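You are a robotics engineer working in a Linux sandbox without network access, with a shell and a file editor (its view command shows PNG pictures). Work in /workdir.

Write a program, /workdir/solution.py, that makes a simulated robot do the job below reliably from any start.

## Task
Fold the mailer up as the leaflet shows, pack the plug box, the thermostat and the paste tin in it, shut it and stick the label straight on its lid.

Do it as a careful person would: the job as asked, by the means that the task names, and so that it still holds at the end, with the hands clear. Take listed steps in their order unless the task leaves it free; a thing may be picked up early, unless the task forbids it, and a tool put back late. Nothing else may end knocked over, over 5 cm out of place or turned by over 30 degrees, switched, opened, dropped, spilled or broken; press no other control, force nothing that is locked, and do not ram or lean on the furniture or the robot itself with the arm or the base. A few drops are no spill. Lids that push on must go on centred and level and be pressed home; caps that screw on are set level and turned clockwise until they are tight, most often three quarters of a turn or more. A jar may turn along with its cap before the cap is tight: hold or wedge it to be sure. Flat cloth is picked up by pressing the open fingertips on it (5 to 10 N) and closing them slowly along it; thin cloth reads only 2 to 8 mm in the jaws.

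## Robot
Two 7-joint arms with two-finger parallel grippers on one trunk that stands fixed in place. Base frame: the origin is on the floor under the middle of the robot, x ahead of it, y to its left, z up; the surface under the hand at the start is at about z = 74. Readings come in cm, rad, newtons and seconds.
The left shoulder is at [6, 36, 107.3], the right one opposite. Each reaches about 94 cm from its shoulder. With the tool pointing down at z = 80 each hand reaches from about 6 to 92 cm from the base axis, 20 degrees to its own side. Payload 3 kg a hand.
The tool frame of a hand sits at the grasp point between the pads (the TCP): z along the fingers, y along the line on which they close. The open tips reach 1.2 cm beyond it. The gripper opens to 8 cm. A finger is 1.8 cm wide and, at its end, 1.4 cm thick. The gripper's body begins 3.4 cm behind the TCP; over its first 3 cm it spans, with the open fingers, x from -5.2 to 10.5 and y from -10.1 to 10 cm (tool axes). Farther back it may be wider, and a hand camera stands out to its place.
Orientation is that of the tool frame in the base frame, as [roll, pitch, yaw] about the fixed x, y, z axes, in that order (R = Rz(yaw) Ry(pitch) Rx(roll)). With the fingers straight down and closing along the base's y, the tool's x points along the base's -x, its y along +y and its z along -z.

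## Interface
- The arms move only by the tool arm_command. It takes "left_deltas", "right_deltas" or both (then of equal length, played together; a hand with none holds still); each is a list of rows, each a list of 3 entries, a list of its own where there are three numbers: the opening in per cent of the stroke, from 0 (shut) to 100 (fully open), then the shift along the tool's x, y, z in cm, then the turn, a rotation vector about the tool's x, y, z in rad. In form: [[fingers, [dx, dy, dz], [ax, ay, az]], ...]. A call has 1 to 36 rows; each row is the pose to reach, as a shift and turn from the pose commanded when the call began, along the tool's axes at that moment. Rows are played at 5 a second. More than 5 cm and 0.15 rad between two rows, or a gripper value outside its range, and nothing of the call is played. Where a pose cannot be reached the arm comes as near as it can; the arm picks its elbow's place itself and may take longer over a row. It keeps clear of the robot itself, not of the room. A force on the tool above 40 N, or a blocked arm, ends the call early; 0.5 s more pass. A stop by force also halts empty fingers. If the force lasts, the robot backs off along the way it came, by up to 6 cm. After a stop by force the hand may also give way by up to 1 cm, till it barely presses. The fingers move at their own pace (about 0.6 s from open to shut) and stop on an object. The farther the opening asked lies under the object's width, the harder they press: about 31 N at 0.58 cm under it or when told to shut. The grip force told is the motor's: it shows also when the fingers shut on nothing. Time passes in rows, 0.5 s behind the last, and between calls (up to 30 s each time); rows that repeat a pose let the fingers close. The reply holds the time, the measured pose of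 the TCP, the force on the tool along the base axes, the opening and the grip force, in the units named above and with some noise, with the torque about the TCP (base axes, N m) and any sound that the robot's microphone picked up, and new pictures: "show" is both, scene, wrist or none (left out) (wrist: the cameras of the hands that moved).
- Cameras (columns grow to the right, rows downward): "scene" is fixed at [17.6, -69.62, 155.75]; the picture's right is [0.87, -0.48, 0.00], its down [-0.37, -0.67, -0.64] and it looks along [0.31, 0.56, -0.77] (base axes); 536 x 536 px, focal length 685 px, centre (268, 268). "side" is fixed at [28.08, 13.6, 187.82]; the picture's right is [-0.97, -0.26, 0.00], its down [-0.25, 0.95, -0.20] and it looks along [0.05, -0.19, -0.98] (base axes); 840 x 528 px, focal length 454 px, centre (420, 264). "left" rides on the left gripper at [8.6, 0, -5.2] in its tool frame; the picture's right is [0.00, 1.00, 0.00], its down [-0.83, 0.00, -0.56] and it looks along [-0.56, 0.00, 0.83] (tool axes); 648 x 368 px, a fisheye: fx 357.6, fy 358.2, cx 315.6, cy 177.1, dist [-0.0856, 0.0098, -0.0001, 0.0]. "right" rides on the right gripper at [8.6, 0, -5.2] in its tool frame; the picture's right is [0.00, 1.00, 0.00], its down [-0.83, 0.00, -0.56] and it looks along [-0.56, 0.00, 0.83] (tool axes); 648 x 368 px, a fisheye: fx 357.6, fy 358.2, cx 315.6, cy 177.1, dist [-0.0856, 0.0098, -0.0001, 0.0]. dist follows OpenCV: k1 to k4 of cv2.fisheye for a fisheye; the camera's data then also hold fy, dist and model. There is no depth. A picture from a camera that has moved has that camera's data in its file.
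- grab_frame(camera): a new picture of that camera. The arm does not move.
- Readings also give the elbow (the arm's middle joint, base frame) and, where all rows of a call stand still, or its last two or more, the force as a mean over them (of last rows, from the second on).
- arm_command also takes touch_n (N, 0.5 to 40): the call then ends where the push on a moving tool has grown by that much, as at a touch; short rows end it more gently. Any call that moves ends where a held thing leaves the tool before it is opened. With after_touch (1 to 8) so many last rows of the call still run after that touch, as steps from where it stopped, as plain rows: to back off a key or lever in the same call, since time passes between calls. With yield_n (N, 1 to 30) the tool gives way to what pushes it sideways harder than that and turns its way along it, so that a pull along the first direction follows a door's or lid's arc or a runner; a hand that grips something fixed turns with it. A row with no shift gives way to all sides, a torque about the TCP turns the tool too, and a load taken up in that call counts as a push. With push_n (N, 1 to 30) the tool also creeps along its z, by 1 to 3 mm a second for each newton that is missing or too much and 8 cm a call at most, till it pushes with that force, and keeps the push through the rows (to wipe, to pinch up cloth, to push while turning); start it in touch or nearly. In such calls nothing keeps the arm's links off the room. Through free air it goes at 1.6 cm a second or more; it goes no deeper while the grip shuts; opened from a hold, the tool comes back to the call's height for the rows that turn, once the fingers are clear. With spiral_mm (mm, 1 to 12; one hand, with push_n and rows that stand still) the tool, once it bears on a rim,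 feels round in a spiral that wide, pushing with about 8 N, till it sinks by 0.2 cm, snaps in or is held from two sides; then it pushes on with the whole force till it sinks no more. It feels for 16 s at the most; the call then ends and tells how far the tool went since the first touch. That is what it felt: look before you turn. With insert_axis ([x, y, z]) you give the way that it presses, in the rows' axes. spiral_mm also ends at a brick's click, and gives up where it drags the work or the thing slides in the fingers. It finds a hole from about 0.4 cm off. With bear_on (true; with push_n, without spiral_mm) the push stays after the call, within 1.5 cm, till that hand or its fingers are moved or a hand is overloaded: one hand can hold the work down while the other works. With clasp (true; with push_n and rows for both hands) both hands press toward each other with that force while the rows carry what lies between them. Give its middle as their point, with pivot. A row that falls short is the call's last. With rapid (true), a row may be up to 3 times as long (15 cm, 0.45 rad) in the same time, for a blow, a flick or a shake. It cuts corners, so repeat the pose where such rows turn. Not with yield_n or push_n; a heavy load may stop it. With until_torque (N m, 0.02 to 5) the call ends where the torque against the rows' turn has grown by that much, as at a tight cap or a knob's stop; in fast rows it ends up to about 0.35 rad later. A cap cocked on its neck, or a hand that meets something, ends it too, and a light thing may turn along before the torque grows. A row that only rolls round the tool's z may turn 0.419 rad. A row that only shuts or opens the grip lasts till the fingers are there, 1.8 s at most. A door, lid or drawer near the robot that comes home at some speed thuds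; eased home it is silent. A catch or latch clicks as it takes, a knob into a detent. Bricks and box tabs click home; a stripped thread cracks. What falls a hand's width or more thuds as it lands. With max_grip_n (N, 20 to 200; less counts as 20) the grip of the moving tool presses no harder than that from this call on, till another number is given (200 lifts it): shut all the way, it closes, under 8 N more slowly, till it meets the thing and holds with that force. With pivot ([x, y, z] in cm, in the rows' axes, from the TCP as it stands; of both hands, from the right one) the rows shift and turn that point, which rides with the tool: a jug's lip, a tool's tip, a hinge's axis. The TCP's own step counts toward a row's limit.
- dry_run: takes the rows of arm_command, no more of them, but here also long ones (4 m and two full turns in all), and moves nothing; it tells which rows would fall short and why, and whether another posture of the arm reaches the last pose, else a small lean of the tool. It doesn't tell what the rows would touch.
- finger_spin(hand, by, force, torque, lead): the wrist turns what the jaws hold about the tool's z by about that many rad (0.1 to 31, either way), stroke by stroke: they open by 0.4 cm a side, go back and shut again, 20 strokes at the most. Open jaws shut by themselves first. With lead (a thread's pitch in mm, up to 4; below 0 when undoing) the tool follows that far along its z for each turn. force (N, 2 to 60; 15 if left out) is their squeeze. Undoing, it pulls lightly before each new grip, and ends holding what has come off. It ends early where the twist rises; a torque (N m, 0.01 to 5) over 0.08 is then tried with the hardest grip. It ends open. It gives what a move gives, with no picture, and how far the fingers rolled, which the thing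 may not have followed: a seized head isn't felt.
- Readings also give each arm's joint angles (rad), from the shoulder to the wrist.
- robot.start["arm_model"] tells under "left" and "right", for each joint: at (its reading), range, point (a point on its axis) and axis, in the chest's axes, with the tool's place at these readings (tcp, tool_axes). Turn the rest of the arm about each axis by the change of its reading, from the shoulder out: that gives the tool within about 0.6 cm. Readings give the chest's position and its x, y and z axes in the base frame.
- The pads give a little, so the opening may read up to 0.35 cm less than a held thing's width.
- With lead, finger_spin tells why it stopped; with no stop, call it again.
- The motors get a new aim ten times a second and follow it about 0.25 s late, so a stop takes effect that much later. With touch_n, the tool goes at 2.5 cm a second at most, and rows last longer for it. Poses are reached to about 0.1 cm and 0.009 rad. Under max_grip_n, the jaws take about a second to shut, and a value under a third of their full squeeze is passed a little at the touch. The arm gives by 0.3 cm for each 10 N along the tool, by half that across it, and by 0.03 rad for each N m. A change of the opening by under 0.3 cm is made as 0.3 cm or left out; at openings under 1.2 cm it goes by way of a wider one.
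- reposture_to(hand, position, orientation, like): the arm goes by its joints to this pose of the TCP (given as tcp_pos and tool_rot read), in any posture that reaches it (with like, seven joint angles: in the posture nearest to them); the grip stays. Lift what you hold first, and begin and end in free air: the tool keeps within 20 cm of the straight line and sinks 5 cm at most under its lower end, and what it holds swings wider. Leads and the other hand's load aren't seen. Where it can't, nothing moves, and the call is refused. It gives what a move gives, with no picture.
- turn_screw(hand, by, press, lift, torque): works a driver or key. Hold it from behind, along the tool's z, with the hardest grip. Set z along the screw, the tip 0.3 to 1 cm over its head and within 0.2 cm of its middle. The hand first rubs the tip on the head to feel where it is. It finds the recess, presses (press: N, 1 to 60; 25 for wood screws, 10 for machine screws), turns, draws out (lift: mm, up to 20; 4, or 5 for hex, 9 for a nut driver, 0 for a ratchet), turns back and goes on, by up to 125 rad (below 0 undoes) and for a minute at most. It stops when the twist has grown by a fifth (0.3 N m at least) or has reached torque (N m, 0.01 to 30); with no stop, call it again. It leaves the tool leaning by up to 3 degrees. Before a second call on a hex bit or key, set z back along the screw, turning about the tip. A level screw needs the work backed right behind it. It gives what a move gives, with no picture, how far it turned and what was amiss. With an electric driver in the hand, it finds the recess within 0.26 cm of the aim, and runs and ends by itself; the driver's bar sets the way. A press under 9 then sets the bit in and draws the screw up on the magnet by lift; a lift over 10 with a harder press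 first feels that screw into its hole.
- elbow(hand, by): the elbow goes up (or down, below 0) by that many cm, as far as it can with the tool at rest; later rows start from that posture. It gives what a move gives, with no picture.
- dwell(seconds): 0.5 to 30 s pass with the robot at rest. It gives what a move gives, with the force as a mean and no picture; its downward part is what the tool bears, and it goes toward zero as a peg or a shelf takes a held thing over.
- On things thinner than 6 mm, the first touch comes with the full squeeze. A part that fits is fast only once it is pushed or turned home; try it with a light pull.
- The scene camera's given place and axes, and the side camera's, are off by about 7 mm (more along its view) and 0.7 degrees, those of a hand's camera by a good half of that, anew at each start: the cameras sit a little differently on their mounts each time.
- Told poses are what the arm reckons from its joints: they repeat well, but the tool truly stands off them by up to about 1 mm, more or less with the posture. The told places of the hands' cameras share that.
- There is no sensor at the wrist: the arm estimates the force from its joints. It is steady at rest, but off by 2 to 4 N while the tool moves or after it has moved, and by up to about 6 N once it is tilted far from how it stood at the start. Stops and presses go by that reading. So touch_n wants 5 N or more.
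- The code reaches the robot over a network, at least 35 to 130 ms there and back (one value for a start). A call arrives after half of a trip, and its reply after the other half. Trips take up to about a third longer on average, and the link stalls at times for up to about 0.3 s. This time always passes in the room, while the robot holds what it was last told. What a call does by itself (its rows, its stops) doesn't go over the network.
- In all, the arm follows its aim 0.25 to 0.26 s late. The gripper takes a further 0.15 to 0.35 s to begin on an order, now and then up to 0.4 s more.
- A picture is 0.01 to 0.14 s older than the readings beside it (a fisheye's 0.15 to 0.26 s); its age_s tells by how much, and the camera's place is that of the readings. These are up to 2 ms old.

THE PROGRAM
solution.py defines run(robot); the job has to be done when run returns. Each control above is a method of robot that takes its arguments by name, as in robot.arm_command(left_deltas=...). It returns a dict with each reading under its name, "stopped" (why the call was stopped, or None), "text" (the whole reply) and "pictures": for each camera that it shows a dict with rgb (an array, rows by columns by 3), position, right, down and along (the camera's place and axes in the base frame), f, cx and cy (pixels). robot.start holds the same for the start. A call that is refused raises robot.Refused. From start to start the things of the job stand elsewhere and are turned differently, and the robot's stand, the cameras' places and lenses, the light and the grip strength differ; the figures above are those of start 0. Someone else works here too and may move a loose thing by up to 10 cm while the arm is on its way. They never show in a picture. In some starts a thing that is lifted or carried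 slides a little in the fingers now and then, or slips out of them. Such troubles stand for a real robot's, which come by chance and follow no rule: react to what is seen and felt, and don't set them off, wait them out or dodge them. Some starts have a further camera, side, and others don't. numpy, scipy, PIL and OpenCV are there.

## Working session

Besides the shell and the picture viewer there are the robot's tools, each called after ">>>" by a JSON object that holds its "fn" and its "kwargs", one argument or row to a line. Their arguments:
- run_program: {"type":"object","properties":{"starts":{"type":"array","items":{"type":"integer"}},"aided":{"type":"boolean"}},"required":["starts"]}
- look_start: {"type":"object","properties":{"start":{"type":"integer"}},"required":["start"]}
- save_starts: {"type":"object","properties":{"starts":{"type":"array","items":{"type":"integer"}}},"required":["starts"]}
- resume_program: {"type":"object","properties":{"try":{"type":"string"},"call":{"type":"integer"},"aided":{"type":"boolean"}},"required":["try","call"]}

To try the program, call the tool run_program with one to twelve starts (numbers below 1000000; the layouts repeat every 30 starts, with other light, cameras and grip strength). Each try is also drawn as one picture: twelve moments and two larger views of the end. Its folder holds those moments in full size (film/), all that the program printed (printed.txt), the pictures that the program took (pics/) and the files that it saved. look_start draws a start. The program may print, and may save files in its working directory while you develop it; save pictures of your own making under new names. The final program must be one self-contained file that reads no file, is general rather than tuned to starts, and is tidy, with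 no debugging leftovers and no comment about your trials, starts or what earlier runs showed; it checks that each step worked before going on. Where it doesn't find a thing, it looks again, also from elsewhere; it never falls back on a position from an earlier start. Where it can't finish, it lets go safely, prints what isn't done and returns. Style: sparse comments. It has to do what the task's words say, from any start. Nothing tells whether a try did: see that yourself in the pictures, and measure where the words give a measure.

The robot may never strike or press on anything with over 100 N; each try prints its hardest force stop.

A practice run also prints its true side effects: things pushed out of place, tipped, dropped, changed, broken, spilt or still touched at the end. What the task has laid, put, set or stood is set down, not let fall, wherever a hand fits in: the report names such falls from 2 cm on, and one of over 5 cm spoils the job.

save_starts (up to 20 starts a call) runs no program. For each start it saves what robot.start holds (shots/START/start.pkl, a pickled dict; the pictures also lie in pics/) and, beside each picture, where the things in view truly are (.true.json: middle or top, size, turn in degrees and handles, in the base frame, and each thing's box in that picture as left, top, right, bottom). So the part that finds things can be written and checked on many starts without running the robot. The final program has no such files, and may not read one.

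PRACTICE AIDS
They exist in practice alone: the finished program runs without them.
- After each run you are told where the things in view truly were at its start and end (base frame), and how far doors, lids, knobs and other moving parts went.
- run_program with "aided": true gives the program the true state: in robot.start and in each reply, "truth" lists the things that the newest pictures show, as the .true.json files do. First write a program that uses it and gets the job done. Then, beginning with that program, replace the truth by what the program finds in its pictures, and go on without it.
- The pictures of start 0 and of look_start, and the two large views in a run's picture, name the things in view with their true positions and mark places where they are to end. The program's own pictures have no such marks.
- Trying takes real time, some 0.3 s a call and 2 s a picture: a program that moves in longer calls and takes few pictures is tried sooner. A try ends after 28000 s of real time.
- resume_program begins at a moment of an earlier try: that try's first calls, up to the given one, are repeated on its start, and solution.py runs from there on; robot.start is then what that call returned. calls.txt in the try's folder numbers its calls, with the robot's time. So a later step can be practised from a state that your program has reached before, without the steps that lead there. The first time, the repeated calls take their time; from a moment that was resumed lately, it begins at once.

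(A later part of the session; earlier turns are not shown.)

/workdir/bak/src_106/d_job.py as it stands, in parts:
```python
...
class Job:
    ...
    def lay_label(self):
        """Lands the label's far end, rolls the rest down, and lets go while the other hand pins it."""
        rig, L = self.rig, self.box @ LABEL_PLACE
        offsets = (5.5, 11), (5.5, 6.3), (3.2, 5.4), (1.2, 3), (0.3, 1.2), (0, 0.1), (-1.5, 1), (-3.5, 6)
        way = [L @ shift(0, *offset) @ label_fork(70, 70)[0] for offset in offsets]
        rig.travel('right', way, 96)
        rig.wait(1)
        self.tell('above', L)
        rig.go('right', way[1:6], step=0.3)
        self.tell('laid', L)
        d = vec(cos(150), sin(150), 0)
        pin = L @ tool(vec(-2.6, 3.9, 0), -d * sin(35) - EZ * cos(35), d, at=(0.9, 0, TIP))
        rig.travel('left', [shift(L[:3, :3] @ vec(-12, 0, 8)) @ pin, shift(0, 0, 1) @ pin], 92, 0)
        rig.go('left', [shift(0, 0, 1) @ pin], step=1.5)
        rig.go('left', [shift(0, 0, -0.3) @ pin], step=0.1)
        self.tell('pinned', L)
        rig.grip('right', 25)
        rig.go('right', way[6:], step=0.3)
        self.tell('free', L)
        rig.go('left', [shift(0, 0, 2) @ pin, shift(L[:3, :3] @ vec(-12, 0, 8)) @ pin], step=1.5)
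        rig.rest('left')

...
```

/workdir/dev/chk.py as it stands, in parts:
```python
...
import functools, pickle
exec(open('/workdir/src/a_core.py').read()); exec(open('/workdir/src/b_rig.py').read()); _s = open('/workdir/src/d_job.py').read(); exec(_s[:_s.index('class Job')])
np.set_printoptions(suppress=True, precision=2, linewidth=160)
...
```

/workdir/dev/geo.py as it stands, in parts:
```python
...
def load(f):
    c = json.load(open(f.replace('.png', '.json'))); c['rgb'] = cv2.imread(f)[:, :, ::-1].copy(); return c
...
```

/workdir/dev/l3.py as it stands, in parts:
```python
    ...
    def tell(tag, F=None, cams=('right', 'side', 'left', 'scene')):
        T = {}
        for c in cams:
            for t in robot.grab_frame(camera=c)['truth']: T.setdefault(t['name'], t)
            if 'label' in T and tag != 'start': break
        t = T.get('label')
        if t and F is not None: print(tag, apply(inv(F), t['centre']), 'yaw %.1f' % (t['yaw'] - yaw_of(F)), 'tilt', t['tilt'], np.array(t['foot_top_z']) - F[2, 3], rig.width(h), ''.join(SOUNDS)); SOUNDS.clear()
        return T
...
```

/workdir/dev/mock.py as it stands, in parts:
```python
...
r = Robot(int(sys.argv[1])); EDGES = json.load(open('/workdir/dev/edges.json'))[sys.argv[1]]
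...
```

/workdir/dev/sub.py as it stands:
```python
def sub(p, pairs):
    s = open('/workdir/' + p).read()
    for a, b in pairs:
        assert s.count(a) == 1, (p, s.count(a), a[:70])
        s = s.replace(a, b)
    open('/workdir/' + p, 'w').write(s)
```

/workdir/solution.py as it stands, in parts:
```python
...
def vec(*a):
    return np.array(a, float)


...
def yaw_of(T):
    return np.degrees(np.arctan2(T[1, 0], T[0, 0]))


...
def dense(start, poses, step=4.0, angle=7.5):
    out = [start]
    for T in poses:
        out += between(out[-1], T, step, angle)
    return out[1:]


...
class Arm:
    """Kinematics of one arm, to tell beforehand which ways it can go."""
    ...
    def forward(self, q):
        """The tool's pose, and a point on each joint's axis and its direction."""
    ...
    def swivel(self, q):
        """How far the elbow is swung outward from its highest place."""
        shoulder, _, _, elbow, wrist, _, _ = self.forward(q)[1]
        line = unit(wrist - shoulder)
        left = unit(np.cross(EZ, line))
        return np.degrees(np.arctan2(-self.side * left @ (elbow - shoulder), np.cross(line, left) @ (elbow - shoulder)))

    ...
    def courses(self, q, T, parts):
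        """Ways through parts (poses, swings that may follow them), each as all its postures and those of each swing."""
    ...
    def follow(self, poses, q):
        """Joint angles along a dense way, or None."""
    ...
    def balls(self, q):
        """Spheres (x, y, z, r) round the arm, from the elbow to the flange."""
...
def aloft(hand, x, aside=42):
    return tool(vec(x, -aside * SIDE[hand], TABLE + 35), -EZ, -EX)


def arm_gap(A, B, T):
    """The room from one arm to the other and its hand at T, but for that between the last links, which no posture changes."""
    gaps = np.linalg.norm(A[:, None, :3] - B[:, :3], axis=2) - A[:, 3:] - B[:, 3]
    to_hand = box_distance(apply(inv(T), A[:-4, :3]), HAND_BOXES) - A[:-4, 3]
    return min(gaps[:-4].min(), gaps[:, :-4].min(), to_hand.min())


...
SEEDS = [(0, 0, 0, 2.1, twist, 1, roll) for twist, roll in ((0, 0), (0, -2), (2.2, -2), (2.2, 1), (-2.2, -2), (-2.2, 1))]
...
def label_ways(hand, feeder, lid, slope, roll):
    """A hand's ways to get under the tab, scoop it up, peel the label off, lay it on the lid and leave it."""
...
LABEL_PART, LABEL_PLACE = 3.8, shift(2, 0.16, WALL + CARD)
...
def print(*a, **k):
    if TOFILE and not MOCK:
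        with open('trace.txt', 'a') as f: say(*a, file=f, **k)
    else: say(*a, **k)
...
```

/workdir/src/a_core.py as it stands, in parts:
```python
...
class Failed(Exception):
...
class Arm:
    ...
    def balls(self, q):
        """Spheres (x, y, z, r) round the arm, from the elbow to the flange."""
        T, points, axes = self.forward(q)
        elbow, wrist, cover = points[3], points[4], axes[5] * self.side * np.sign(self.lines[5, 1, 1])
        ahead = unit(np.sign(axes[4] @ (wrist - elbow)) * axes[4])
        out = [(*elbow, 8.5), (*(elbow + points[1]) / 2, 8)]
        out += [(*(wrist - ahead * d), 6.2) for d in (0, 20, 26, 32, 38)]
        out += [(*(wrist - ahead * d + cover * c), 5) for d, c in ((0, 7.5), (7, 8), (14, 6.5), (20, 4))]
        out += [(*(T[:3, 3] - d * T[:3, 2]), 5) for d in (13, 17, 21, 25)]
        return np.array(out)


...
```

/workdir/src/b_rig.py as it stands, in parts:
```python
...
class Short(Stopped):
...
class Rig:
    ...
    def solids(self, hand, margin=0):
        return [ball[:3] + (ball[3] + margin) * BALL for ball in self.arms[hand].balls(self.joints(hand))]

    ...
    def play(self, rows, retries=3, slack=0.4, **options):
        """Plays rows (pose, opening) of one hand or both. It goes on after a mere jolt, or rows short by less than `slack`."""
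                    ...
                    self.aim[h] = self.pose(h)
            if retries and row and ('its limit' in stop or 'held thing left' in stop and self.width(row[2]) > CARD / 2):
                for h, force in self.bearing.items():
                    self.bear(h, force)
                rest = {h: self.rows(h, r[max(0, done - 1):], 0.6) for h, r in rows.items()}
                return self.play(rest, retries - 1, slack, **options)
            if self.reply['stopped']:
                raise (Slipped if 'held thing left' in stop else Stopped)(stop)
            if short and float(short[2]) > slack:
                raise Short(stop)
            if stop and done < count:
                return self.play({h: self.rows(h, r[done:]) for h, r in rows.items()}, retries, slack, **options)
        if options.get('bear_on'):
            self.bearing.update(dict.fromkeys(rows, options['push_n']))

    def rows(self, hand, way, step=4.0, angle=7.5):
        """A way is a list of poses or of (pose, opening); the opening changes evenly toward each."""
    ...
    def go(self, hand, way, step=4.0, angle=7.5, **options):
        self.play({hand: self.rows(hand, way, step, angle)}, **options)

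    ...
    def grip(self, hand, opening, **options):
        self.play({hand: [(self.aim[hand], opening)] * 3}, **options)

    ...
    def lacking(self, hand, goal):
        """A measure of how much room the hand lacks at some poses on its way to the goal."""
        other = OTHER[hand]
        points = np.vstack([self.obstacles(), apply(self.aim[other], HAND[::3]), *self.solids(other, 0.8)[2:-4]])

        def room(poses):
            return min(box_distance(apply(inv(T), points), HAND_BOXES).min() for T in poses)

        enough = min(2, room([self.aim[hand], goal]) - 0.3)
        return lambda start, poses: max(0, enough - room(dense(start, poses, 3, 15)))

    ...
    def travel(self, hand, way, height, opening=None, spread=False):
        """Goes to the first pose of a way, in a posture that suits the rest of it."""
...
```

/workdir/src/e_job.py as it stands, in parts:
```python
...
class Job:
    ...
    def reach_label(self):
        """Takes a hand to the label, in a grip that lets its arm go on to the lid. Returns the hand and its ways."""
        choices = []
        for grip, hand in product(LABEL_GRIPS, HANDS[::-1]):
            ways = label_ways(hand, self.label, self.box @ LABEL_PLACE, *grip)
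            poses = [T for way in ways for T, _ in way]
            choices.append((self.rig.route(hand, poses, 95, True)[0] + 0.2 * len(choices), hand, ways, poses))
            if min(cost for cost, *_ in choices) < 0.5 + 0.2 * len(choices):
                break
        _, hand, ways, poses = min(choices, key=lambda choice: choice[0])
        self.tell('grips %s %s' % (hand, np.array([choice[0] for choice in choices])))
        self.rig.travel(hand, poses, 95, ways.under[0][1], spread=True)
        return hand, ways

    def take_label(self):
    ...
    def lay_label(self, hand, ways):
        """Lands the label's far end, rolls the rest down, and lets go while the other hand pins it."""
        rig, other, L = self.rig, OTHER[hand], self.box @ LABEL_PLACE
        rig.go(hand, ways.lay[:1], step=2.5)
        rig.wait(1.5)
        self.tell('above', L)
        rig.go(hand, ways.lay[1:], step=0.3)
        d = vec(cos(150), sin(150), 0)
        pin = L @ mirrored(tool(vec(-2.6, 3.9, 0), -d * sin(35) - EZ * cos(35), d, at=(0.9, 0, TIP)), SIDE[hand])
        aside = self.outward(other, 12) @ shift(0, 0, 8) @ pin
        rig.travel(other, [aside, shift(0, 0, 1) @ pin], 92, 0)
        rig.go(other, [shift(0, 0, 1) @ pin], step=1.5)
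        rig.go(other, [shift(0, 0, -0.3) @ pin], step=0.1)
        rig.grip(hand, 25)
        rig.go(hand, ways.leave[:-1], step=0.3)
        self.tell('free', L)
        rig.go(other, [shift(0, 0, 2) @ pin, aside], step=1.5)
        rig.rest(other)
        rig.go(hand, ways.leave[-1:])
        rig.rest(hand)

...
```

```bash
cd /workdir; ls runs/110_start30 runs/110_start30/film; tail -3 runs/110_start30/calls.txt | cut -c1-300; cat dev/pl.py | head -40; cat dev/mock.py | head -120
```

```text
runs/110_start30:
calls.txt
film
film.png
log.pkl
pics
printed.txt
resume.pkl
solution.py
trace.txt

runs/110_start30/film:
00_0s.png
01_158s.png
02_459s.png
03_597s.png
04_828s.png
05_891s.png
06_1018s.png
07_1126s.png
08_1161s.png
09_1218s.png
10_1429s.png
11_1654s.png
1206 1652.4 s arm_command
1207 1653.2 s arm_command
1208 1654.0 s arm_command
import sys, pickle, json, glob, numpy as np
S = {}; exec(open('/workdir/solution.py').read(), S); globals().update(S)
E = json.load(open('/workdir/dev/edges.json'))
for n in sys.argv[2:]:
    T = {}
    for f in glob.glob(f'/workdir/shots/{n}/pics/*.true.json'):
        for t in json.load(open(f))['things']: T.setdefault(t['name'], t)
    label = on_table(*T['label']['centre'][:2], T['label']['yaw']) @ shift(0, 0, 7.5); box = work_place(E[n][0], label)
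    start = pickle.load(open(f'/workdir/shots/{n}/start.pkl', 'rb'))
    s = '%2s lab %.0f %.0f %.0f box %.0f %.0f' % (n, *label[:2, 3], yaw_of(label), *box[:2, 3])
    for hand, *grip in eval(sys.argv[1]):
        arm = Arm(start, hand)
        ways = label_ways(hand, label, box @ LABEL_PLACE, *grip); poses = [T for w in ways for T, _ in w]; D = dense(poses[0], poses[1:], 6, 12); out = []
        for seed in SEEDS:
            for P, (sw, _) in arm.courses(vec(*seed), poses[0], [([poses[0]], (0, 3, -3, 6, -6)), (D, (0,))]):
                P = np.array(P[len(sw):]); m = np.minimum(P - arm.low, arm.high - P).min(0)
                if arm.swivel(P[-1]) > -10: out.append((round(min(m.min(), .3) - max(0, np.abs(np.diff(P, axis=0)).max() - .5), 2), round(arm.swivel(P[-1]))))
        s += ' | %s%d %s' % (hand[0], grip[1], '%5.2f %3d' % max(out) if out else '    -    ')
    print(s)
"""kinematic stand-in for the robot: python dev/mock.py START [yaw x y]"""
import sys, pickle, json, glob, copy, numpy as np
from scipy.spatial.transform import Rotation
S = {}; exec(open('/workdir/solution.py').read(), S)
import functools; _bp = S['box_points']; _C = {}
def _cached(b, g):
    k = (np.round(b, 1).tobytes(), g)
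    if k not in _C: _C[k] = _bp(b, g)
    return _C[k]
S['box_points'] = _cached
S['MOCK'] = True; SEEN = set(); NOTES = {}; FACES = {n: S['outer_face'](n, .8) + (0, 0, .15) for n in S['PANELS']}
class Robot:
    class Refused(Exception): pass
    def __init__(s, n):
        s.start = pickle.load(open(f'/workdir/shots/{n}/start.pkl', 'rb')); s.T = {}
        for f in glob.glob(f'/workdir/shots/{n}/pics/*.true.json'):
            for t in json.load(open(f))['things']: s.T.setdefault(t['name'], t)
        s.T = {k: v for k, v in s.T.items() if 'now' not in v}
        s.arms = {h: S['Arm'](s.start, h) for h in S['HANDS']}; s.r = dict(s.start); s.n = 0; s.t = 0; s.busy = None
        s.q = {h: np.array(s.start[h + '_joint angles']) for h in s.arms}; s.P = {}
        for h in s.arms:
            s.P[h] = S['shift'](s.start[h + '_tcp_pos']); s.P[h][:3, :3] = Rotation.from_euler('xyz', s.start[h + '_tool_rot']).as_matrix()
    def arm_command(s, **a):
        s.n += 1; rows = {h: a[h + '_deltas'] for h in s.arms if h + '_deltas' in a}; P0 = dict(s.P); worst = 99; notes = {}
        for i in range(len(next(iter(rows.values())))):
            s.t += .2
            for h, r in rows.items():
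                g, d, w = r[i]; D = S['shift'](d); D[:3, :3] = Rotation.from_rotvec(w).as_matrix(); T = P0[h] @ D
                E = S['inv'](s.P[h]) @ T; assert np.linalg.norm(E[:3, 3]) <= 5 and np.linalg.norm(S['rotvec'](E)) <= .15 and 0 <= g <= 100 and len(r) <= 36
                q = s.arms[h].solve(T, s.q[h])
                if q is None:
                    notes[h[0] + ':UNREACH'] = 0; __import__('os').environ.get('TRACE') and print('mock unreach', T[:3, 3].round(0), s.q[h].round(1))
                else: s.q[h] = q
                s.P[h] = T; s.r[h + "_grip_width"] = max(.3, g * .08)
                if i % 2 or i == len(r) - 1: s.check(h, T, g, notes)
            A, B = (s.arms[h].balls(s.q[h]) for h in s.arms)
            worst = min(worst, (np.linalg.norm(A[:, None, :3] - B[None, :, :3], axis=2) - A[:, None, 3] - B[None, :, 3]).min())
            hh = S['box_distance'](S['apply'](S['inv'](s.P['left']) @ s.P['right'], S['box_points'](S['hand_boxes'](100)[6:], 2)), S['hand_boxes'](100)[6:]).min()
            ha = min((S['box_distance'](S['apply'](S['inv'](s.P[h]), X[:-4, :3]), S['HAND_BOXES']) - X[:-4, 3]).min() for h, X in (('left', B), ('right', A)))
            if ha < 2: notes['handarm'] = min(ha, notes.get('handarm', 9))
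            if hh < 0: notes['hands'] = min(hh, notes.get('hands', 9))
        if worst < 2.5: notes['arms'] = worst
        where = '/'.join([f.name for f in __import__('traceback').extract_stack() if f.filename == '<string>' and f.name not in ('play', '_heard', 'go', '<lambda>', 'push', 'insist', 'grip', 'travel', 'look', 'locate', '_locate')][-2:])
        if __import__('os').environ.get('TRACE') and __import__('re').search(__import__('os').environ['TRACE'], where): print('mock', where, list(rows), '%.1f' % worst, *['%s %.0f' % (s.q[h].round(1), s.arms[h].swivel(s.q[h])) for h in s.arms])
        for k, v in notes.items():
            if (where.split('/')[-1], k.split(':')[-1]) in (('fold_tuck', 'tuck'), ('fold_tuck', 'lid'), ('tuck_in', 'tuck'), ('tuck_in', 'lid'), ('touch', 'tuck'), ('relax', 'tuck')) or where.endswith('take_label') and v > -1.2 and 'feeder' in k: continue
            if v < {'arms': float(__import__('os').environ.get('ARMS', 0.7)), 'tips': .2}.get(k.split(':')[-1], 9): d = NOTES.setdefault(where, {}); d[k] = min(v, d.get(k, 9))
        for h in s.arms:
            s.r[h + '_tcp_pos'] = s.P[h][:3, 3].tolist(); s.r[h + '_tool_rot'] = Rotation.from_matrix(s.P[h][:3, :3]).as_euler('xyz').tolist(); s.r[h + '_joint angles'] = s.q[h].tolist()
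        fr = sys._getframe()
        while fr:
            if fr.f_code.co_name == 'pick' and g == 0: s.r['left_grip_width'] = S['ITEMS'][fr.f_locals['name']][1]
            if fr.f_code.co_name == 'take_label' and g == 0: s.r['right_grip_width'] = s.r['left_grip_width'] = .04
            fr = fr.f_back
        s.r['left_mean force'] = s.r['right_mean force'] = 0
        s.r['stopped'] = None; s.r['text'] = 'heard: click'; return dict(s.r)
    def check(s, h, T, g, notes):
        boxes = np.vstack([S['hand_boxes'](g), [((-4.2, -4.2, -29), (4.2, 4.2, -10.4))]]); d = {}
        corners = S['apply'](T, S['box_points'](boxes, 2.5)); d['table'] = S['apply'](T, S['box_points'](boxes[6:], 99))[:, 2].min() - 74
        d['tips'] = corners[:, 2].min() - 74 + .45
        f = s.T['label']; d['feeder'] = S['gap_to_feeder'](S['shift'](f['centre']) @ S['turn'](S['EZ'], f['yaw']), corners) - .5
        if 'hook' in ''.join(x.name for x in __import__('traceback').extract_stack()) or T[0, 3] < EDGES[0] + 3: d.pop('tips')
        for n in S['ITEMS']:
            c = np.array(s.T[n]['centre']); near = corners[corners[:, 2] < 74 + s.T[n]['size'][2]]
            if len(near) and n != s.busy: d[n] = np.linalg.norm(near[:, :2] - c[:2], axis=1).min() - (2.5 if n == 'plug box' else 2.6)
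        J = S.get('JOB')
        if J:
            F = S['panel_frames'](J.folds)
            for n, P in FACES.items(): d[n] = S['box_distance'](S['apply'](S['inv'](T) @ J.box @ F[n], P), boxes[6:]).min()
            if __import__('os').environ.get('FINGERS'):
                for n, P in FACES.items(): d['f ' + n] = S['box_distance'](S['apply'](S['inv'](T) @ J.box @ F[n], P), boxes[:6]).min() + .3
        B = s.arms[h].balls(s.q[h])[2:-4]; d['Wtable'] = (B[:, 2] - B[:, 3]).min() - 74
        if J: P = J.obstacles(); d['Wobst'] = (np.linalg.norm(P[:, None] - B[:, :3], axis=2) - B[:, 3]).min()
        for k, v in d.items():
            if v < -.1: notes[h[0] + ':' + k] = min(v, notes.get(h[0] + ':' + k, 9))
    def reposture_to(s, hand, position, orientation, like):
        FAR = np.linalg.norm(s.P[hand][:3, 3] - position) > .5; s.n += 1; s.t += 1.5; a = s.arms[hand]; s.P[hand] = S['shift'](position); s.P[hand][:3, :3] = Rotation.from_euler('xyz', orientation).as_matrix(); q = a.solve(s.P[hand], np.array(like, float)); s.r[hand + '_tcp_pos'] = position; s.r[hand + '_tool_rot'] = orientation; dev = np.linalg.norm((a.forward((q + s.q[hand]) / 2)[0] - s.P[hand])[:3, 3])
        fs = [f.name for f in __import__('traceback').extract_stack()]
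        if fs[-3] == 'travel' and FAR: NOTES.setdefault(fs[-4], {})['FRESH'] = 0
        if dev > 4 and not FAR and fs[-3] != 'rest': NOTES.setdefault('/'.join(fs[-5:-2]), {})['dev'] = dev; __import__('os').environ.get('TRACE') and print('mock swing', s.q[hand].round(1), np.round(like, 1), q.round(1))
        s.q[hand] = q; s.r[hand + '_joint angles'] = q.tolist(); return dict(s.r)
    def dwell(s, seconds): s.t += seconds; return dict(s.r)
    def grab_frame(s, camera): return dict(s.r, truth=list(s.T.values()), pictures={camera: None})
r = Robot(int(sys.argv[1])); EDGES = json.load(open('/workdir/dev/edges.json'))[sys.argv[1]]
if __import__('os').environ.get('FROM'):
    r.start = pickle.load(open(__import__('os').environ['FROM'], 'rb')); r.r = dict(r.start)
    for h in r.arms:
        r.q[h] = np.array(r.start[h + '_joint angles']); r.P[h] = S['shift'](r.start[h + '_tcp_pos']); r.P[h][:3, :3] = Rotation.from_euler('xyz', r.start[h + '_tool_rot']).as_matrix()
if len(sys.argv) > 2: r.T['mailer'].update(yaw=float(sys.argv[2]), centre=[float(sys.argv[3]), float(sys.argv[4]), 74.1])
if __import__('os').environ.get('PARKED'):
    for n, x in (('plug box', 46), ('paste tin', 57), ('thermostat', 66)): r.T[n].update(centre=[x, 54, 75], yaw=0)
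S['KNOWN'].update(json.loads(__import__('os').environ.get('FOLDS', '{}')))
def report(rig, *a, **k):
    if getattr(r, 'synced', 0): S['KNOWN'].clear(); return S['JOB'].box
    r.synced = 1; return S['true_box'](r.T)
S['report'] = report
_t = S['Rig'].touch
TRUE = [S['true_box'](r.T)]; J = S['Job']; r.synced = 1
S.update(learn_table_colour=lambda v: 0, spot_blank=lambda v: TRUE[0], calibrate=lambda v, b: (b, 1), table_edges=lambda v: EDGES)
def _spot(name, view, low, high):
    if name == 'stuck label': return 1, S['JOB'].box @ S['shift'](2, 0, 0)
    t = r.T[name]; return 1, S['on_table'](*t['centre'][:2], {'plug box': S['wrap'](t['yaw'], 180) - 90, 'label': t['yaw']}.get(name, -90))
S.update(spot=_spot, track=lambda view, box, folds: (1, box))
J.holds = lambda *a: True
def _pack(self, name):
    r.busy = name
    return lambda: (r.T[name].update(centre=[0, 200, 0]), setattr(r, 'busy', None))
J.view = lambda self, hand: 1; J.locate_blank = lambda self, views: setattr(self, 'box', TRUE[0]) or True; J.find_blank = lambda self: (TRUE.__setitem__(0, S['blank_at'](*r.last)), setattr(self, 'box', TRUE[0]))
def wrapped(name, before):
    f = getattr(J, name)
    def g(self, *a, **k): after = before(self, *a); out = f(self, *a, **k); after and after(); return out
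    setattr(J, name, g)
def _drag(self, last): r.last = last; r.log += ' >%.0f,%.0f,%.0f' % tuple(last)
def _park(self, name, place):
    x, y = place[:2, 3]
    r.busy = name; r.log += ' %s(%.0f,%.0f)' % (name[:2], x, y)
    return lambda: (r.T[name].update(centre=[x, y, 75], yaw=0), setattr(r, 'busy', None))
r.log = ''; wrapped('drag', _drag); wrapped('park', _park); wrapped('pack', _pack)
if __import__('os').environ.get('FROM') or len(sys.argv) > 2: r.synced = 0
try: S['run'](r)
```

```bash
cd /workdir; cat > /tmp/a.py <<'E'
import pickle, numpy as np
S={}; exec(open('/workdir/solution.py').read(),S); globals().update(S)
L=pickle.load(open('runs/110_start30/log.pkl','rb'))[-1]; st=pickle.load(open('runs/110_start30/resume.pkl','rb'))
lab=L['label']; print(lab[:3,3], yaw_of(lab), L['box'][:2,3])
A,B=Arm(st,'left'),Arm(st,'right')
w=label_ways('left',lab,L['box']@LABEL_PLACE,50,20); T=w.under[0][0]; print(T)
qb=B.follow(dense(B.forward(vec(*SEEDS[0]))[0],[aloft('right',42,58)]),vec(*SEEDS[0]))[-1]
pb=B.forward(qb)[1]; print(pb)
for seed in SEEDS:
  for P,(sw,_) in A.courses(vec(*seed),T,[([T],(0,3,-3)),([T],(0,))]):
    q=P[-1]; b=A.balls(q); print(q.round(1), 'sw %.0f'%A.swivel(q), 'wrist',A.forward(q)[1][4], 'gap %.1f'%arm_gap(b,B.balls(qb),aloft('right',42,58)), 'sh', (np.linalg.norm(b[:,:3]-pb[1],axis=1)-b[:,3]).min().round(1), 'last', (np.linalg.norm(b[:,None,:3]-B.balls(qb)[:,:3],axis=2)-b[:,3:]-B.balls(qb)[:,3]).min().round(1))
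E
python /tmp/a.py
```

```text
[ 40.17 -37.25  81.5 ] -61.0 [46.39 12.06]
[[ -0.26   0.67   0.69  34.93]
 [  0.93   0.37  -0.01 -37.74]
 [ -0.26   0.64  -0.72  86.77]
 [  0.     0.     0.     1.  ]]
[[  6.01 -36.01 107.29]
 [  6.01 -36.01 107.29]
 [ -6.36 -33.   136.21]
 [  0.14 -36.96 139.41]
 [ 34.06 -54.22 129.7 ]
 [ 34.06 -54.22 129.7 ]
 [ 42.01 -58.   119.  ]]
[ 1.1  1.   0.4  1.2 -1.2  1.1  0.7] sw 19 wrist [ 22.86 -29.36 103.82] gap 10.6 sh 6.9 last 10.6
[ 0.8  1.2  1.   1.2 -1.7  1.4  0.8] sw 51 wrist [ 22.96 -29.41 103.91] gap 10.6 sh 6.9 last 10.6
[ 1.5  1.  -0.2  1.2 -0.7  0.9  0.6] sw -10 wrist [ 22.1  -29.02 103.07] gap 10.6 sh 6.9 last 10.6
[ 1.3  1.   0.   1.2 -1.   1.   0.7] sw 1 wrist [ 22.48 -29.2  103.45] gap 10.6 sh 6.9 last 10.6
[ 1.   1.1  0.6  1.2 -1.4  1.2  0.8] sw 31 wrist [ 22.97 -29.44 103.93] gap 10.6 sh 6.9 last 10.6
[ 1.7  1.  -0.5  1.2 -0.4  0.8  0.5] sw -26 wrist [ 21.25 -28.85 102.26] gap 10.6 sh 6.9 last 10.6
[-1.1 -1.5  1.9  1.2  0.6  0.9  0. ] sw -71 wrist [ 18.35 -29.34  99.48] gap 10.6 sh 6.9 last 10.6
[-1.3 -1.2  2.3  1.2 -0.   0.8  0.3] sw -42 wrist [ 20.15 -28.78 101.22] gap 10.6 sh 6.9 last 10.6
[ 1.1  1.   0.4  1.2 -1.2  1.1  0.7] sw 17 wrist [ 22.83 -29.38 103.79] gap 10.6 sh 6.9 last 10.6
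[ 0.8  1.2  0.9  1.2 -1.7  1.4  0.8] sw 49 wrist [ 22.97 -29.44 103.92] gap 10.6 sh 6.9 last 10.6
[ 1.5  1.  -0.2  1.2 -0.7  0.9  0.6] sw -11 wrist [ 22.03 -29.03 103.02] gap 10.6 sh 6.9 last 10.6
[ 1.   1.1  0.6  1.2 -1.4  1.2  0.8] sw 28 wrist [ 22.96 -29.43 103.91] gap 10.6 sh 6.9 last 10.6
[ 0.7  1.3  1.1  1.2 -1.9  1.5  0.7] sw 62 wrist [ 22.84 -29.36 103.8 ] gap 10.6 sh 6.9 last 10.6
[ 1.3  1.  -0.   1.2 -0.9  1.   0.7] sw -1 wrist [ 22.41 -29.15 103.38] gap 10.6 sh 6.9 last 10.6
```

View /workdir/runs/110_start30/film/11_1654s.png

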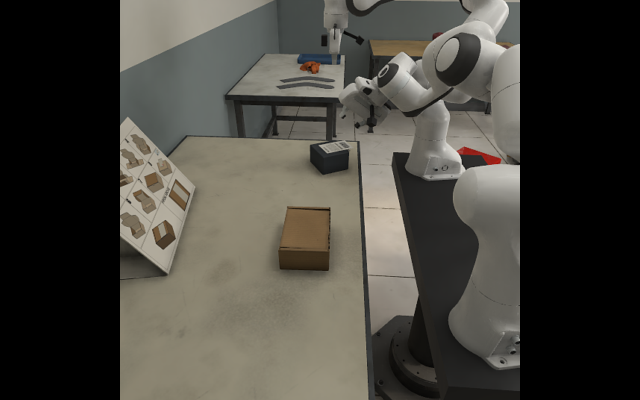

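```bash
cd /workdir; cat dev/sub.py dev/sheet.py; ls runs/110_start37/pics | grep png | tail -22; tail -3 runs/110_start37/calls.txt
```

```text
def sub(p, pairs):
    s = open('/workdir/' + p).read()
    for a, b in pairs:
        assert s.count(a) == 1, (p, s.count(a), a[:70])
        s = s.replace(a, b)
    open('/workdir/' + p, 'w').write(s)
"""python dev/sheet.py RUN out.png n1 n2 ... : contact sheet of a run's pictures"""
import sys, glob, cv2, numpy as np
run = glob.glob('/workdir/runs/%s*' % sys.argv[1])[0]; ims = []
for n in sys.argv[3:]:
    f = glob.glob(run + '/pics/%s_*.png' % n.zfill(3))[0]; im = cv2.imread(f)
    if 'side' in f: im = im[60:428, 150:798]
    elif 'scene' in f: im = cv2.resize(im[120:420, 0:528], (648, 368))
    cv2.putText(im, f.split('/')[-1][:-4], (5, 18), 0, .6, (0, 255, 255), 2); ims.append(im)
if len(ims) % 2: ims.append(ims[0] * 0)
cv2.imwrite('/workdir/pics/' + sys.argv[2], np.vstack([np.hstack(ims[i:i + 2]) for i in range(0, len(ims), 2)]))
673_scene.png
674_left.png
678_left.png
679_left.png
680_scene.png
681_left.png
682_right.png
686_right.png
701_right.png
706_right.png
715_right.png
728_right.png
729_right.png
730_scene.png
731_left.png
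732_right.png
752_right.png
756_right.png
757_right.png
758_scene.png
759_left.png
760_right.png
712 1305.7 s grab_frame
713 1305.8 s grab_frame
714 1310.0 s arm_command
```

```bash
cd /workdir; python dev/sheet.py 110_start37 s.png 686 701 706 715 728 731
```

```text
(no output)
```

View /workdir/pics/s.png

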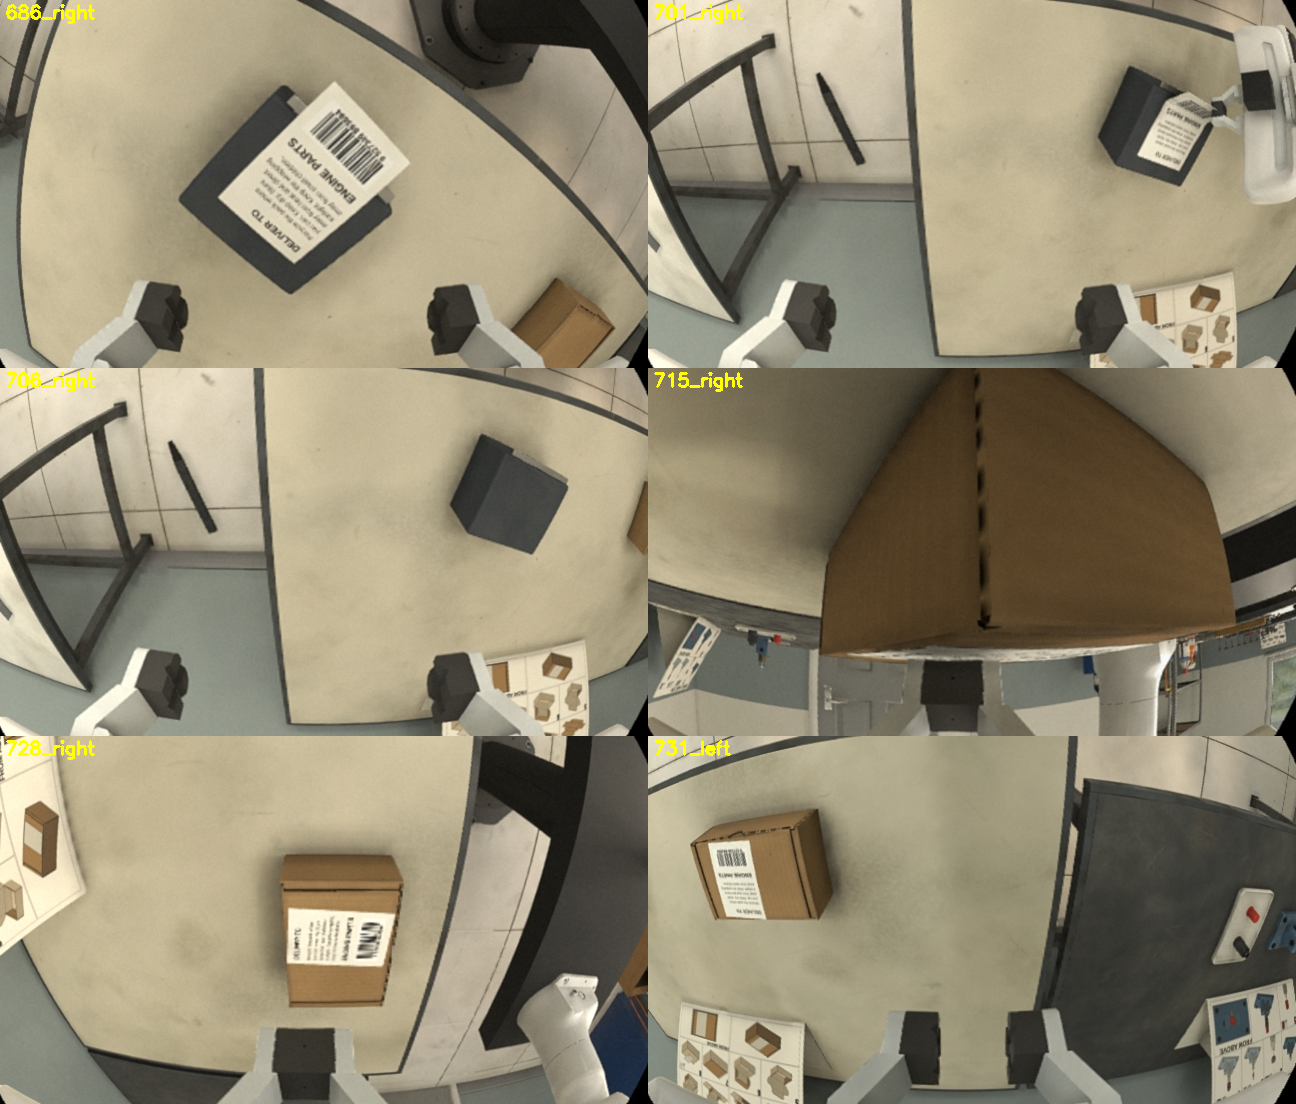

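```bash
cd /workdir; ls bak; grep -n "pin = \|edge = vec(2\|edge = vec(.*LABEL" -r bak runs/08[3-9]*/solution.py runs/10[45]*/solution.py 2>/dev/null | cut -c1-220 | awk -F: '!s[$3]++' | head; grep -h "^free\|^above\|^hard" runs/10[4-9]*/trace.txt | cut -c1-100 | head -30
```

```text
src_078
src_090
src_095
src_097
src_101
src_106
src_108
bak/src_101/d_job.py:119:    edge = vec(2, LABEL_PART * (0.5 - cos(middle) - cos(tab)), LABEL_PART * (sin(middle) + sin(tab)))
bak/src_101/d_job.py:738:        pin = L @ tool(vec(-2.6, 3.9, 0), -d * sin(35) - EZ * cos(35), d, at=(0.9, 0, TIP))
bak/src_106/d_job.py:120:    edge = vec(2, -LABEL_PART * (0.5 + cos(tab)), LABEL_PART * sin(tab))
bak/src_108/d_plan.py:120:    edge = vec(2, -0.15 - LABEL_PART * (0.5 + cos(tab)), LABEL_PART * sin(tab))
runs/083_start15/solution.py:1002:    edge = vec(2.4, LABEL / 2 - (LABEL - TAB) * cos(main) - TAB * cos(tab) - out, (LABEL - TAB) * sin(main) + TAB * sin(tab))
runs/086_start15/solution.py:1002:    edge = vec(2.0, LABEL / 2 - (LABEL - TAB) * cos(main) - TAB * cos(tab) - out, (LABEL - TAB) * sin(main) + TAB * sin(tab))
hard [-0.09  2.11  1.9 ] yaw 0.0 tilt 3 [0.  3.8] 0.05
above [-0.05  4.36  9.2 ] yaw 0.1 tilt 75 [ 3.7 14.7] 0.05
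free [0.06 0.55 0.  ] yaw -0.9 tilt 0 [-0.1  0.1] 2.03
hard [0.1  1.97 2.1 ] yaw 0.0 tilt 8 [0.  4.1] 0.03
above [0.16 4.26 9.5 ] yaw 0.3 tilt 75 [ 4. 15.] 0.03
free [ 0.11  0.46 -0.1 ] yaw 0.3 tilt 0 [-0.3  0.1] 2.05
hard [-0.12  2.1   1.9 ] yaw 0.5 tilt 2 [0.  3.8] 0.04
above [-0.08  4.37  9.2 ] yaw 0.5 tilt 75 [ 3.7 14.7] 0.04
free [-0.08  0.47 -0.1 ] yaw 0.5 tilt 1 [-0.2  0.1] 2.04
hard [0.05 1.16 2.9 ] yaw 0.5 tilt 29 [0.  5.7] 0.04
above [-0.03  3.68 11.  ] yaw -0.2 tilt 75 [ 5.6 16.5] 0.04
free [-0.02 -0.34  0.4 ] yaw -0.2 tilt 6 [0.  0.8] 2.06
hard [ 0.16 -0.51  2.2 ] yaw -1.5 tilt 73 [0.  4.3] 2.35
above [ 0.27  3.11 11.4 ] yaw -1.3 tilt 73 [ 7.7 15.2] 2.3
free [ 0.24 -5.79  6.4 ] yaw -2.3 tilt 70 [ 2.8 10.1] 2.17
hard [-0.02  0.53  2.  ] yaw -0.5 tilt 17 [0.  4.1] 7.98 0.05
above [-0.06  3.46 10.9 ] yaw 0.3 tilt 75 [ 5.4 16.4] 7.98 0.05
free [-0.14 -0.55 -0.2 ] yaw -0.7 tilt 2 [-0.4  0. ] 0.0 2.03
```

```bash
cd /workdir; cp -r src bak/src_110; cat > /tmp/e.py <<'E'
exec(open('/workdir/dev/sub.py').read())
sub('src/b_rig.py', [
("""            if short and float(short[2]) > slack:
                raise Short(stop)
            if stop and done < count:
                return self.play({h: self.rows(h, r[done:]) for h, r in rows.items()}, retries, slack, **options)
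""", """            if short and (float(short[2]) > slack or not retries):
                raise Short(stop)
            if short and done < count:
                rest = {h: self.rows(h, r[done:], 4.9, 8.4) for h, r in rows.items()}
                return self.play(rest, retries - (max(map(len, rest.values())) >= count), slack, **options)
"""),
("*self.solids(other, 0.8)[2:-4]]", "*self.solids(other, 0.8)[3:-4]]"),
])
sub('src/a_core.py', [
("round the arm, from the elbow to the flange.", "round the arm, from the shoulder to the flange."),
("out = [(*elbow, 8.5), (*(elbow + points[1]) / 2, 8)]", "out = [(*points[1], 10.5), (*(elbow + points[1]) / 2, 8), (*elbow, 8.5)]"),
])
sub('src/d_plan.py', [("edge = vec(2, -0.15", "edge = vec(0, -0.15")])
sub('src/e_job.py', [
("""        _, hand, ways, poses = min(choices, key=lambda choice: choice[0])
        self.tell('grips %s %s' % (hand, np.array([choice[0] for choice in choices])))
        self.rig.travel(hand, poses, 95, ways.under[0][1], spread=True)
        return hand, ways
""", """        for _, hand, ways, poses in sorted(choices, key=lambda choice: choice[0]):
            self.tell('grips %s %s' % (hand, np.array([choice[0] for choice in choices])))
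            with suppress(Failed):
                self.rig.travel(hand, poses, 95, ways.under[0][1], spread=True)
                return hand, ways
            self.rig.rest(hand, 58 if hand == 'right' else 42)
        raise Failed('the label is out of reach')
"""),
("""        rig.go(hand, ways.lay[1:], step=0.3)
""", """        rig.go(hand, ways.lay[1:], step=0.3)
        self.tell('landed', L)
"""),
("""        rig.grip(hand, 25)
""", """        self.tell('pinned', L)
        rig.grip(hand, 25)
"""),
])
sub('dev/mock.py', [("balls(s.q[h])[2:-4]", "balls(s.q[h])[3:-4]")])
E
python /tmp/e.py; cat all; W=700 ./all q1 2>&1 | cut -c1-330
```

```text
#!/bin/bash
# all PART [starts]: mock on many layouts
cd /workdir; ./mk $1; shift; L=${@:-$(seq 0 29)}
echo $L | tr ' ' '\n' | xargs -P2 -I{} sh -c 'OMP_NUM_THREADS=1 python dev/mock.py {} > /tmp/m{}.txt 2>&1'; for n in $L; do grep -E '^mock|Error|File' /tmp/m$n.txt | cut -c6-${W:-400}; done
0 =45,12 t956 [hover l 1.0] [rest l 0.7F] [roll_side r 1.1] [roll_side l 1.0] [look l 0.7F] [hold_box l 0.7] [look l 0.8] [look l 0.8] [rest l 0.8] 483 c grips right [ inf 4.12 2.   4.09 1.78 2.36 1.31] | fold_front_ear/take_route: handarm 1.7 | tuck_in/touch: l:lid -1.3
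1 =50,10 t880 [rest l 0.7F] 419 c grips left [1.6  0.79] | tuck_in/touch: l:lid -1.3
2 =50,23 t954 [rest l 0.7F] [roll_side l 0.8] 467 c grips left [4.69 1.2  5.16 1.05] | look/travel/take_route: dev 14.8 | tuck_in/touch: l:lid -1.3
3 =45,17 t932 [fold_fron r 1.0] [roll_side r 1.8] [roll_side l 0.9] [hold_box l 1.1] [reach_lab l 0.7] [rest l 0.7] 459 c grips left [2.9 0.9] | fold_front_ear/take_route: handarm 1.5 | tuck_in/touch: l:lid -1.3
4 =45,7 t908 [rest r 0.7F] [roll_side r 0.8] [roll_side l 0.9] 443 c grips right [0.66] | tuck_in/touch: l:lid -1.3
5 =55,21 t874 [rest l 0.7F] [roll_side l 0.7] 414 c grips right [0.] | tuck_in/touch: l:lid -1.3
6 =52,7 t872 [rest l 0.7F] [rest r 0.7F] [reach_lab r 0.9] 418 c grips right [0.86  inf] | tuck_in/touch: l:lid -1.3
7 =50,14 t871 [rest l 0.7F] [roll_side l 0.9] [reach_lab l 0.7] [rest l 0.9] 414 c grips left [2.57 0.9 ] | tuck_in/touch: l:lid -1.3
8 =50,7 t866 [rest r 0.7F] [reach_lab r 0.7] 412 c grips right [0.74  inf] | tuck_in/touch: l:lid -1.3
9 =52,13 t858 [rest l 0.7F] 405 c grips right [0.22] | tuck_in/touch: l:lid -1.3
10 =50,17 t864 [roll_side l 0.9] 409 c grips right [0.28] | tuck_in/touch: l:lid -1.3
11 =52,8 t914 [rest r 0.7F] 425 c grips right [0.41] | tuck_in/touch: l:lid -1.3
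12 =52,18 t904 [roll_side l 0.9] [rest l 0.8] 436 c grips left [1.43 1.24 1.65 1.09] | fold_front_ear/take_route: handarm 1.8 | tuck_in/touch: l:lid -1.3 | rest/travel/take_route: dev 20.8
13 =52,13 t868 [rest l 0.7F] 413 c grips right [0.] | tuck_in/touch: l:lid -1.3
14 =50,22 t885 [roll_side l 0.9] [reach_lab r 0.8] 425 c grips right [0.82 1.15] | tuck_in/touch: l:lid -1.3
15 =50,7 t877 [rest r 0.7F] 418 c grips right [0.64] | rest/travel/take_route: dev 23.2 | tuck_in/touch: l:lid -1.3
16 =52,16 t876 [rest l 0.7F] [roll_side l 0.8] [rest r 0.7F] 410 c grips right [0.23] | tuck_in/touch: l:lid -1.3
17 =50,27 t961 [rest l 0.7F] [fold_fron r 0.8] [roll_side l 0.9] [reach_lab r 0.8] 455 c grips right [0.77 1.21] | fold_front_ear/take_route: handarm 1.8 | tuck_in/touch: l:lid -1.3 | reach_label/take_route: r:UNREACH 0.0
18 =50,7 t911 [rest r 0.7F] 431 c grips right [0.21] | tuck_in/touch: l:lid -1.3
19 =45,7 t918 [hover l 1.0] [rest r 0.7F] [roll_side r 0.9] [roll_side l 0.8] [reach_lab r 1.0] 457 c grips right [1.02 1.12 1.52] | fold_front_ear/take_route: handarm 1.9 | tuck_in/touch: l:lid -1.3
20 =50,9 t878 [rest l 0.7F] [rest r 0.7F] [rest l 0.7F] [look l 0.7F] 424 c grips left [1.41 0.63] | rest/travel/take_route: dev 22.1 | tuck_in/touch: l:lid -1.3
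21 =45,9 t913 [rest r 0.7F] [roll_side r 1.0] [roll_side l 0.9] [look l 1.0] 455 c grips right [0.56] | tuck_in/touch: l:lid -1.3
22 =52,9 t866 [rest l 0.7F] [rest r 0.7F] [rest r 0.7F] 408 c grips right [0.09] | tuck_in/touch: l:lid -1.3
23 =52,14 t882 [rest l 0.7F] 418 c grips right [0.21] | fold_front_ear/take_route: handarm 1.6 | tuck_in/touch: l:lid -1.3
24 =45,7 t894 [rest r 0.7F] [roll_side r 0.9] [roll_side l 0.9] [look l 0.7F] 438 c grips right [0.25] | tuck_in/touch: l:lid -1.3
25 =52,7 t920 [rest r 0.7F] [look l 0.7F] 438 c grips right [0.65] | tuck_in/touch: l:lid -1.3
26 =50,20 t896 [rest l 0.7F] [roll_side l 0.9] 432 c grips right [1.39 1.06 0.89] | tuck_in/touch: l:lid -1.3
27 =50,8 t875 [rest r 0.7F] 415 c grips left [1.35 0.5 ] | tuck_in/touch: l:lid -1.3
28 =50,18 t896 [rest l 0.7F] [roll_side l 0.9] [look l 0.7F] 422 c grips right [0.13] | tuck_in/touch: l:lid -1.3
29 =52,23 t898 [rest l 0.7F] [roll_side l 0.9] [take_pane l 0.8] [rest r 1.6] 439 c grips right [0.] | tuck_in/touch: l:lid -1.3
```

```bash
cd /workdir; ./mk q1
```

```text
(no output)
```

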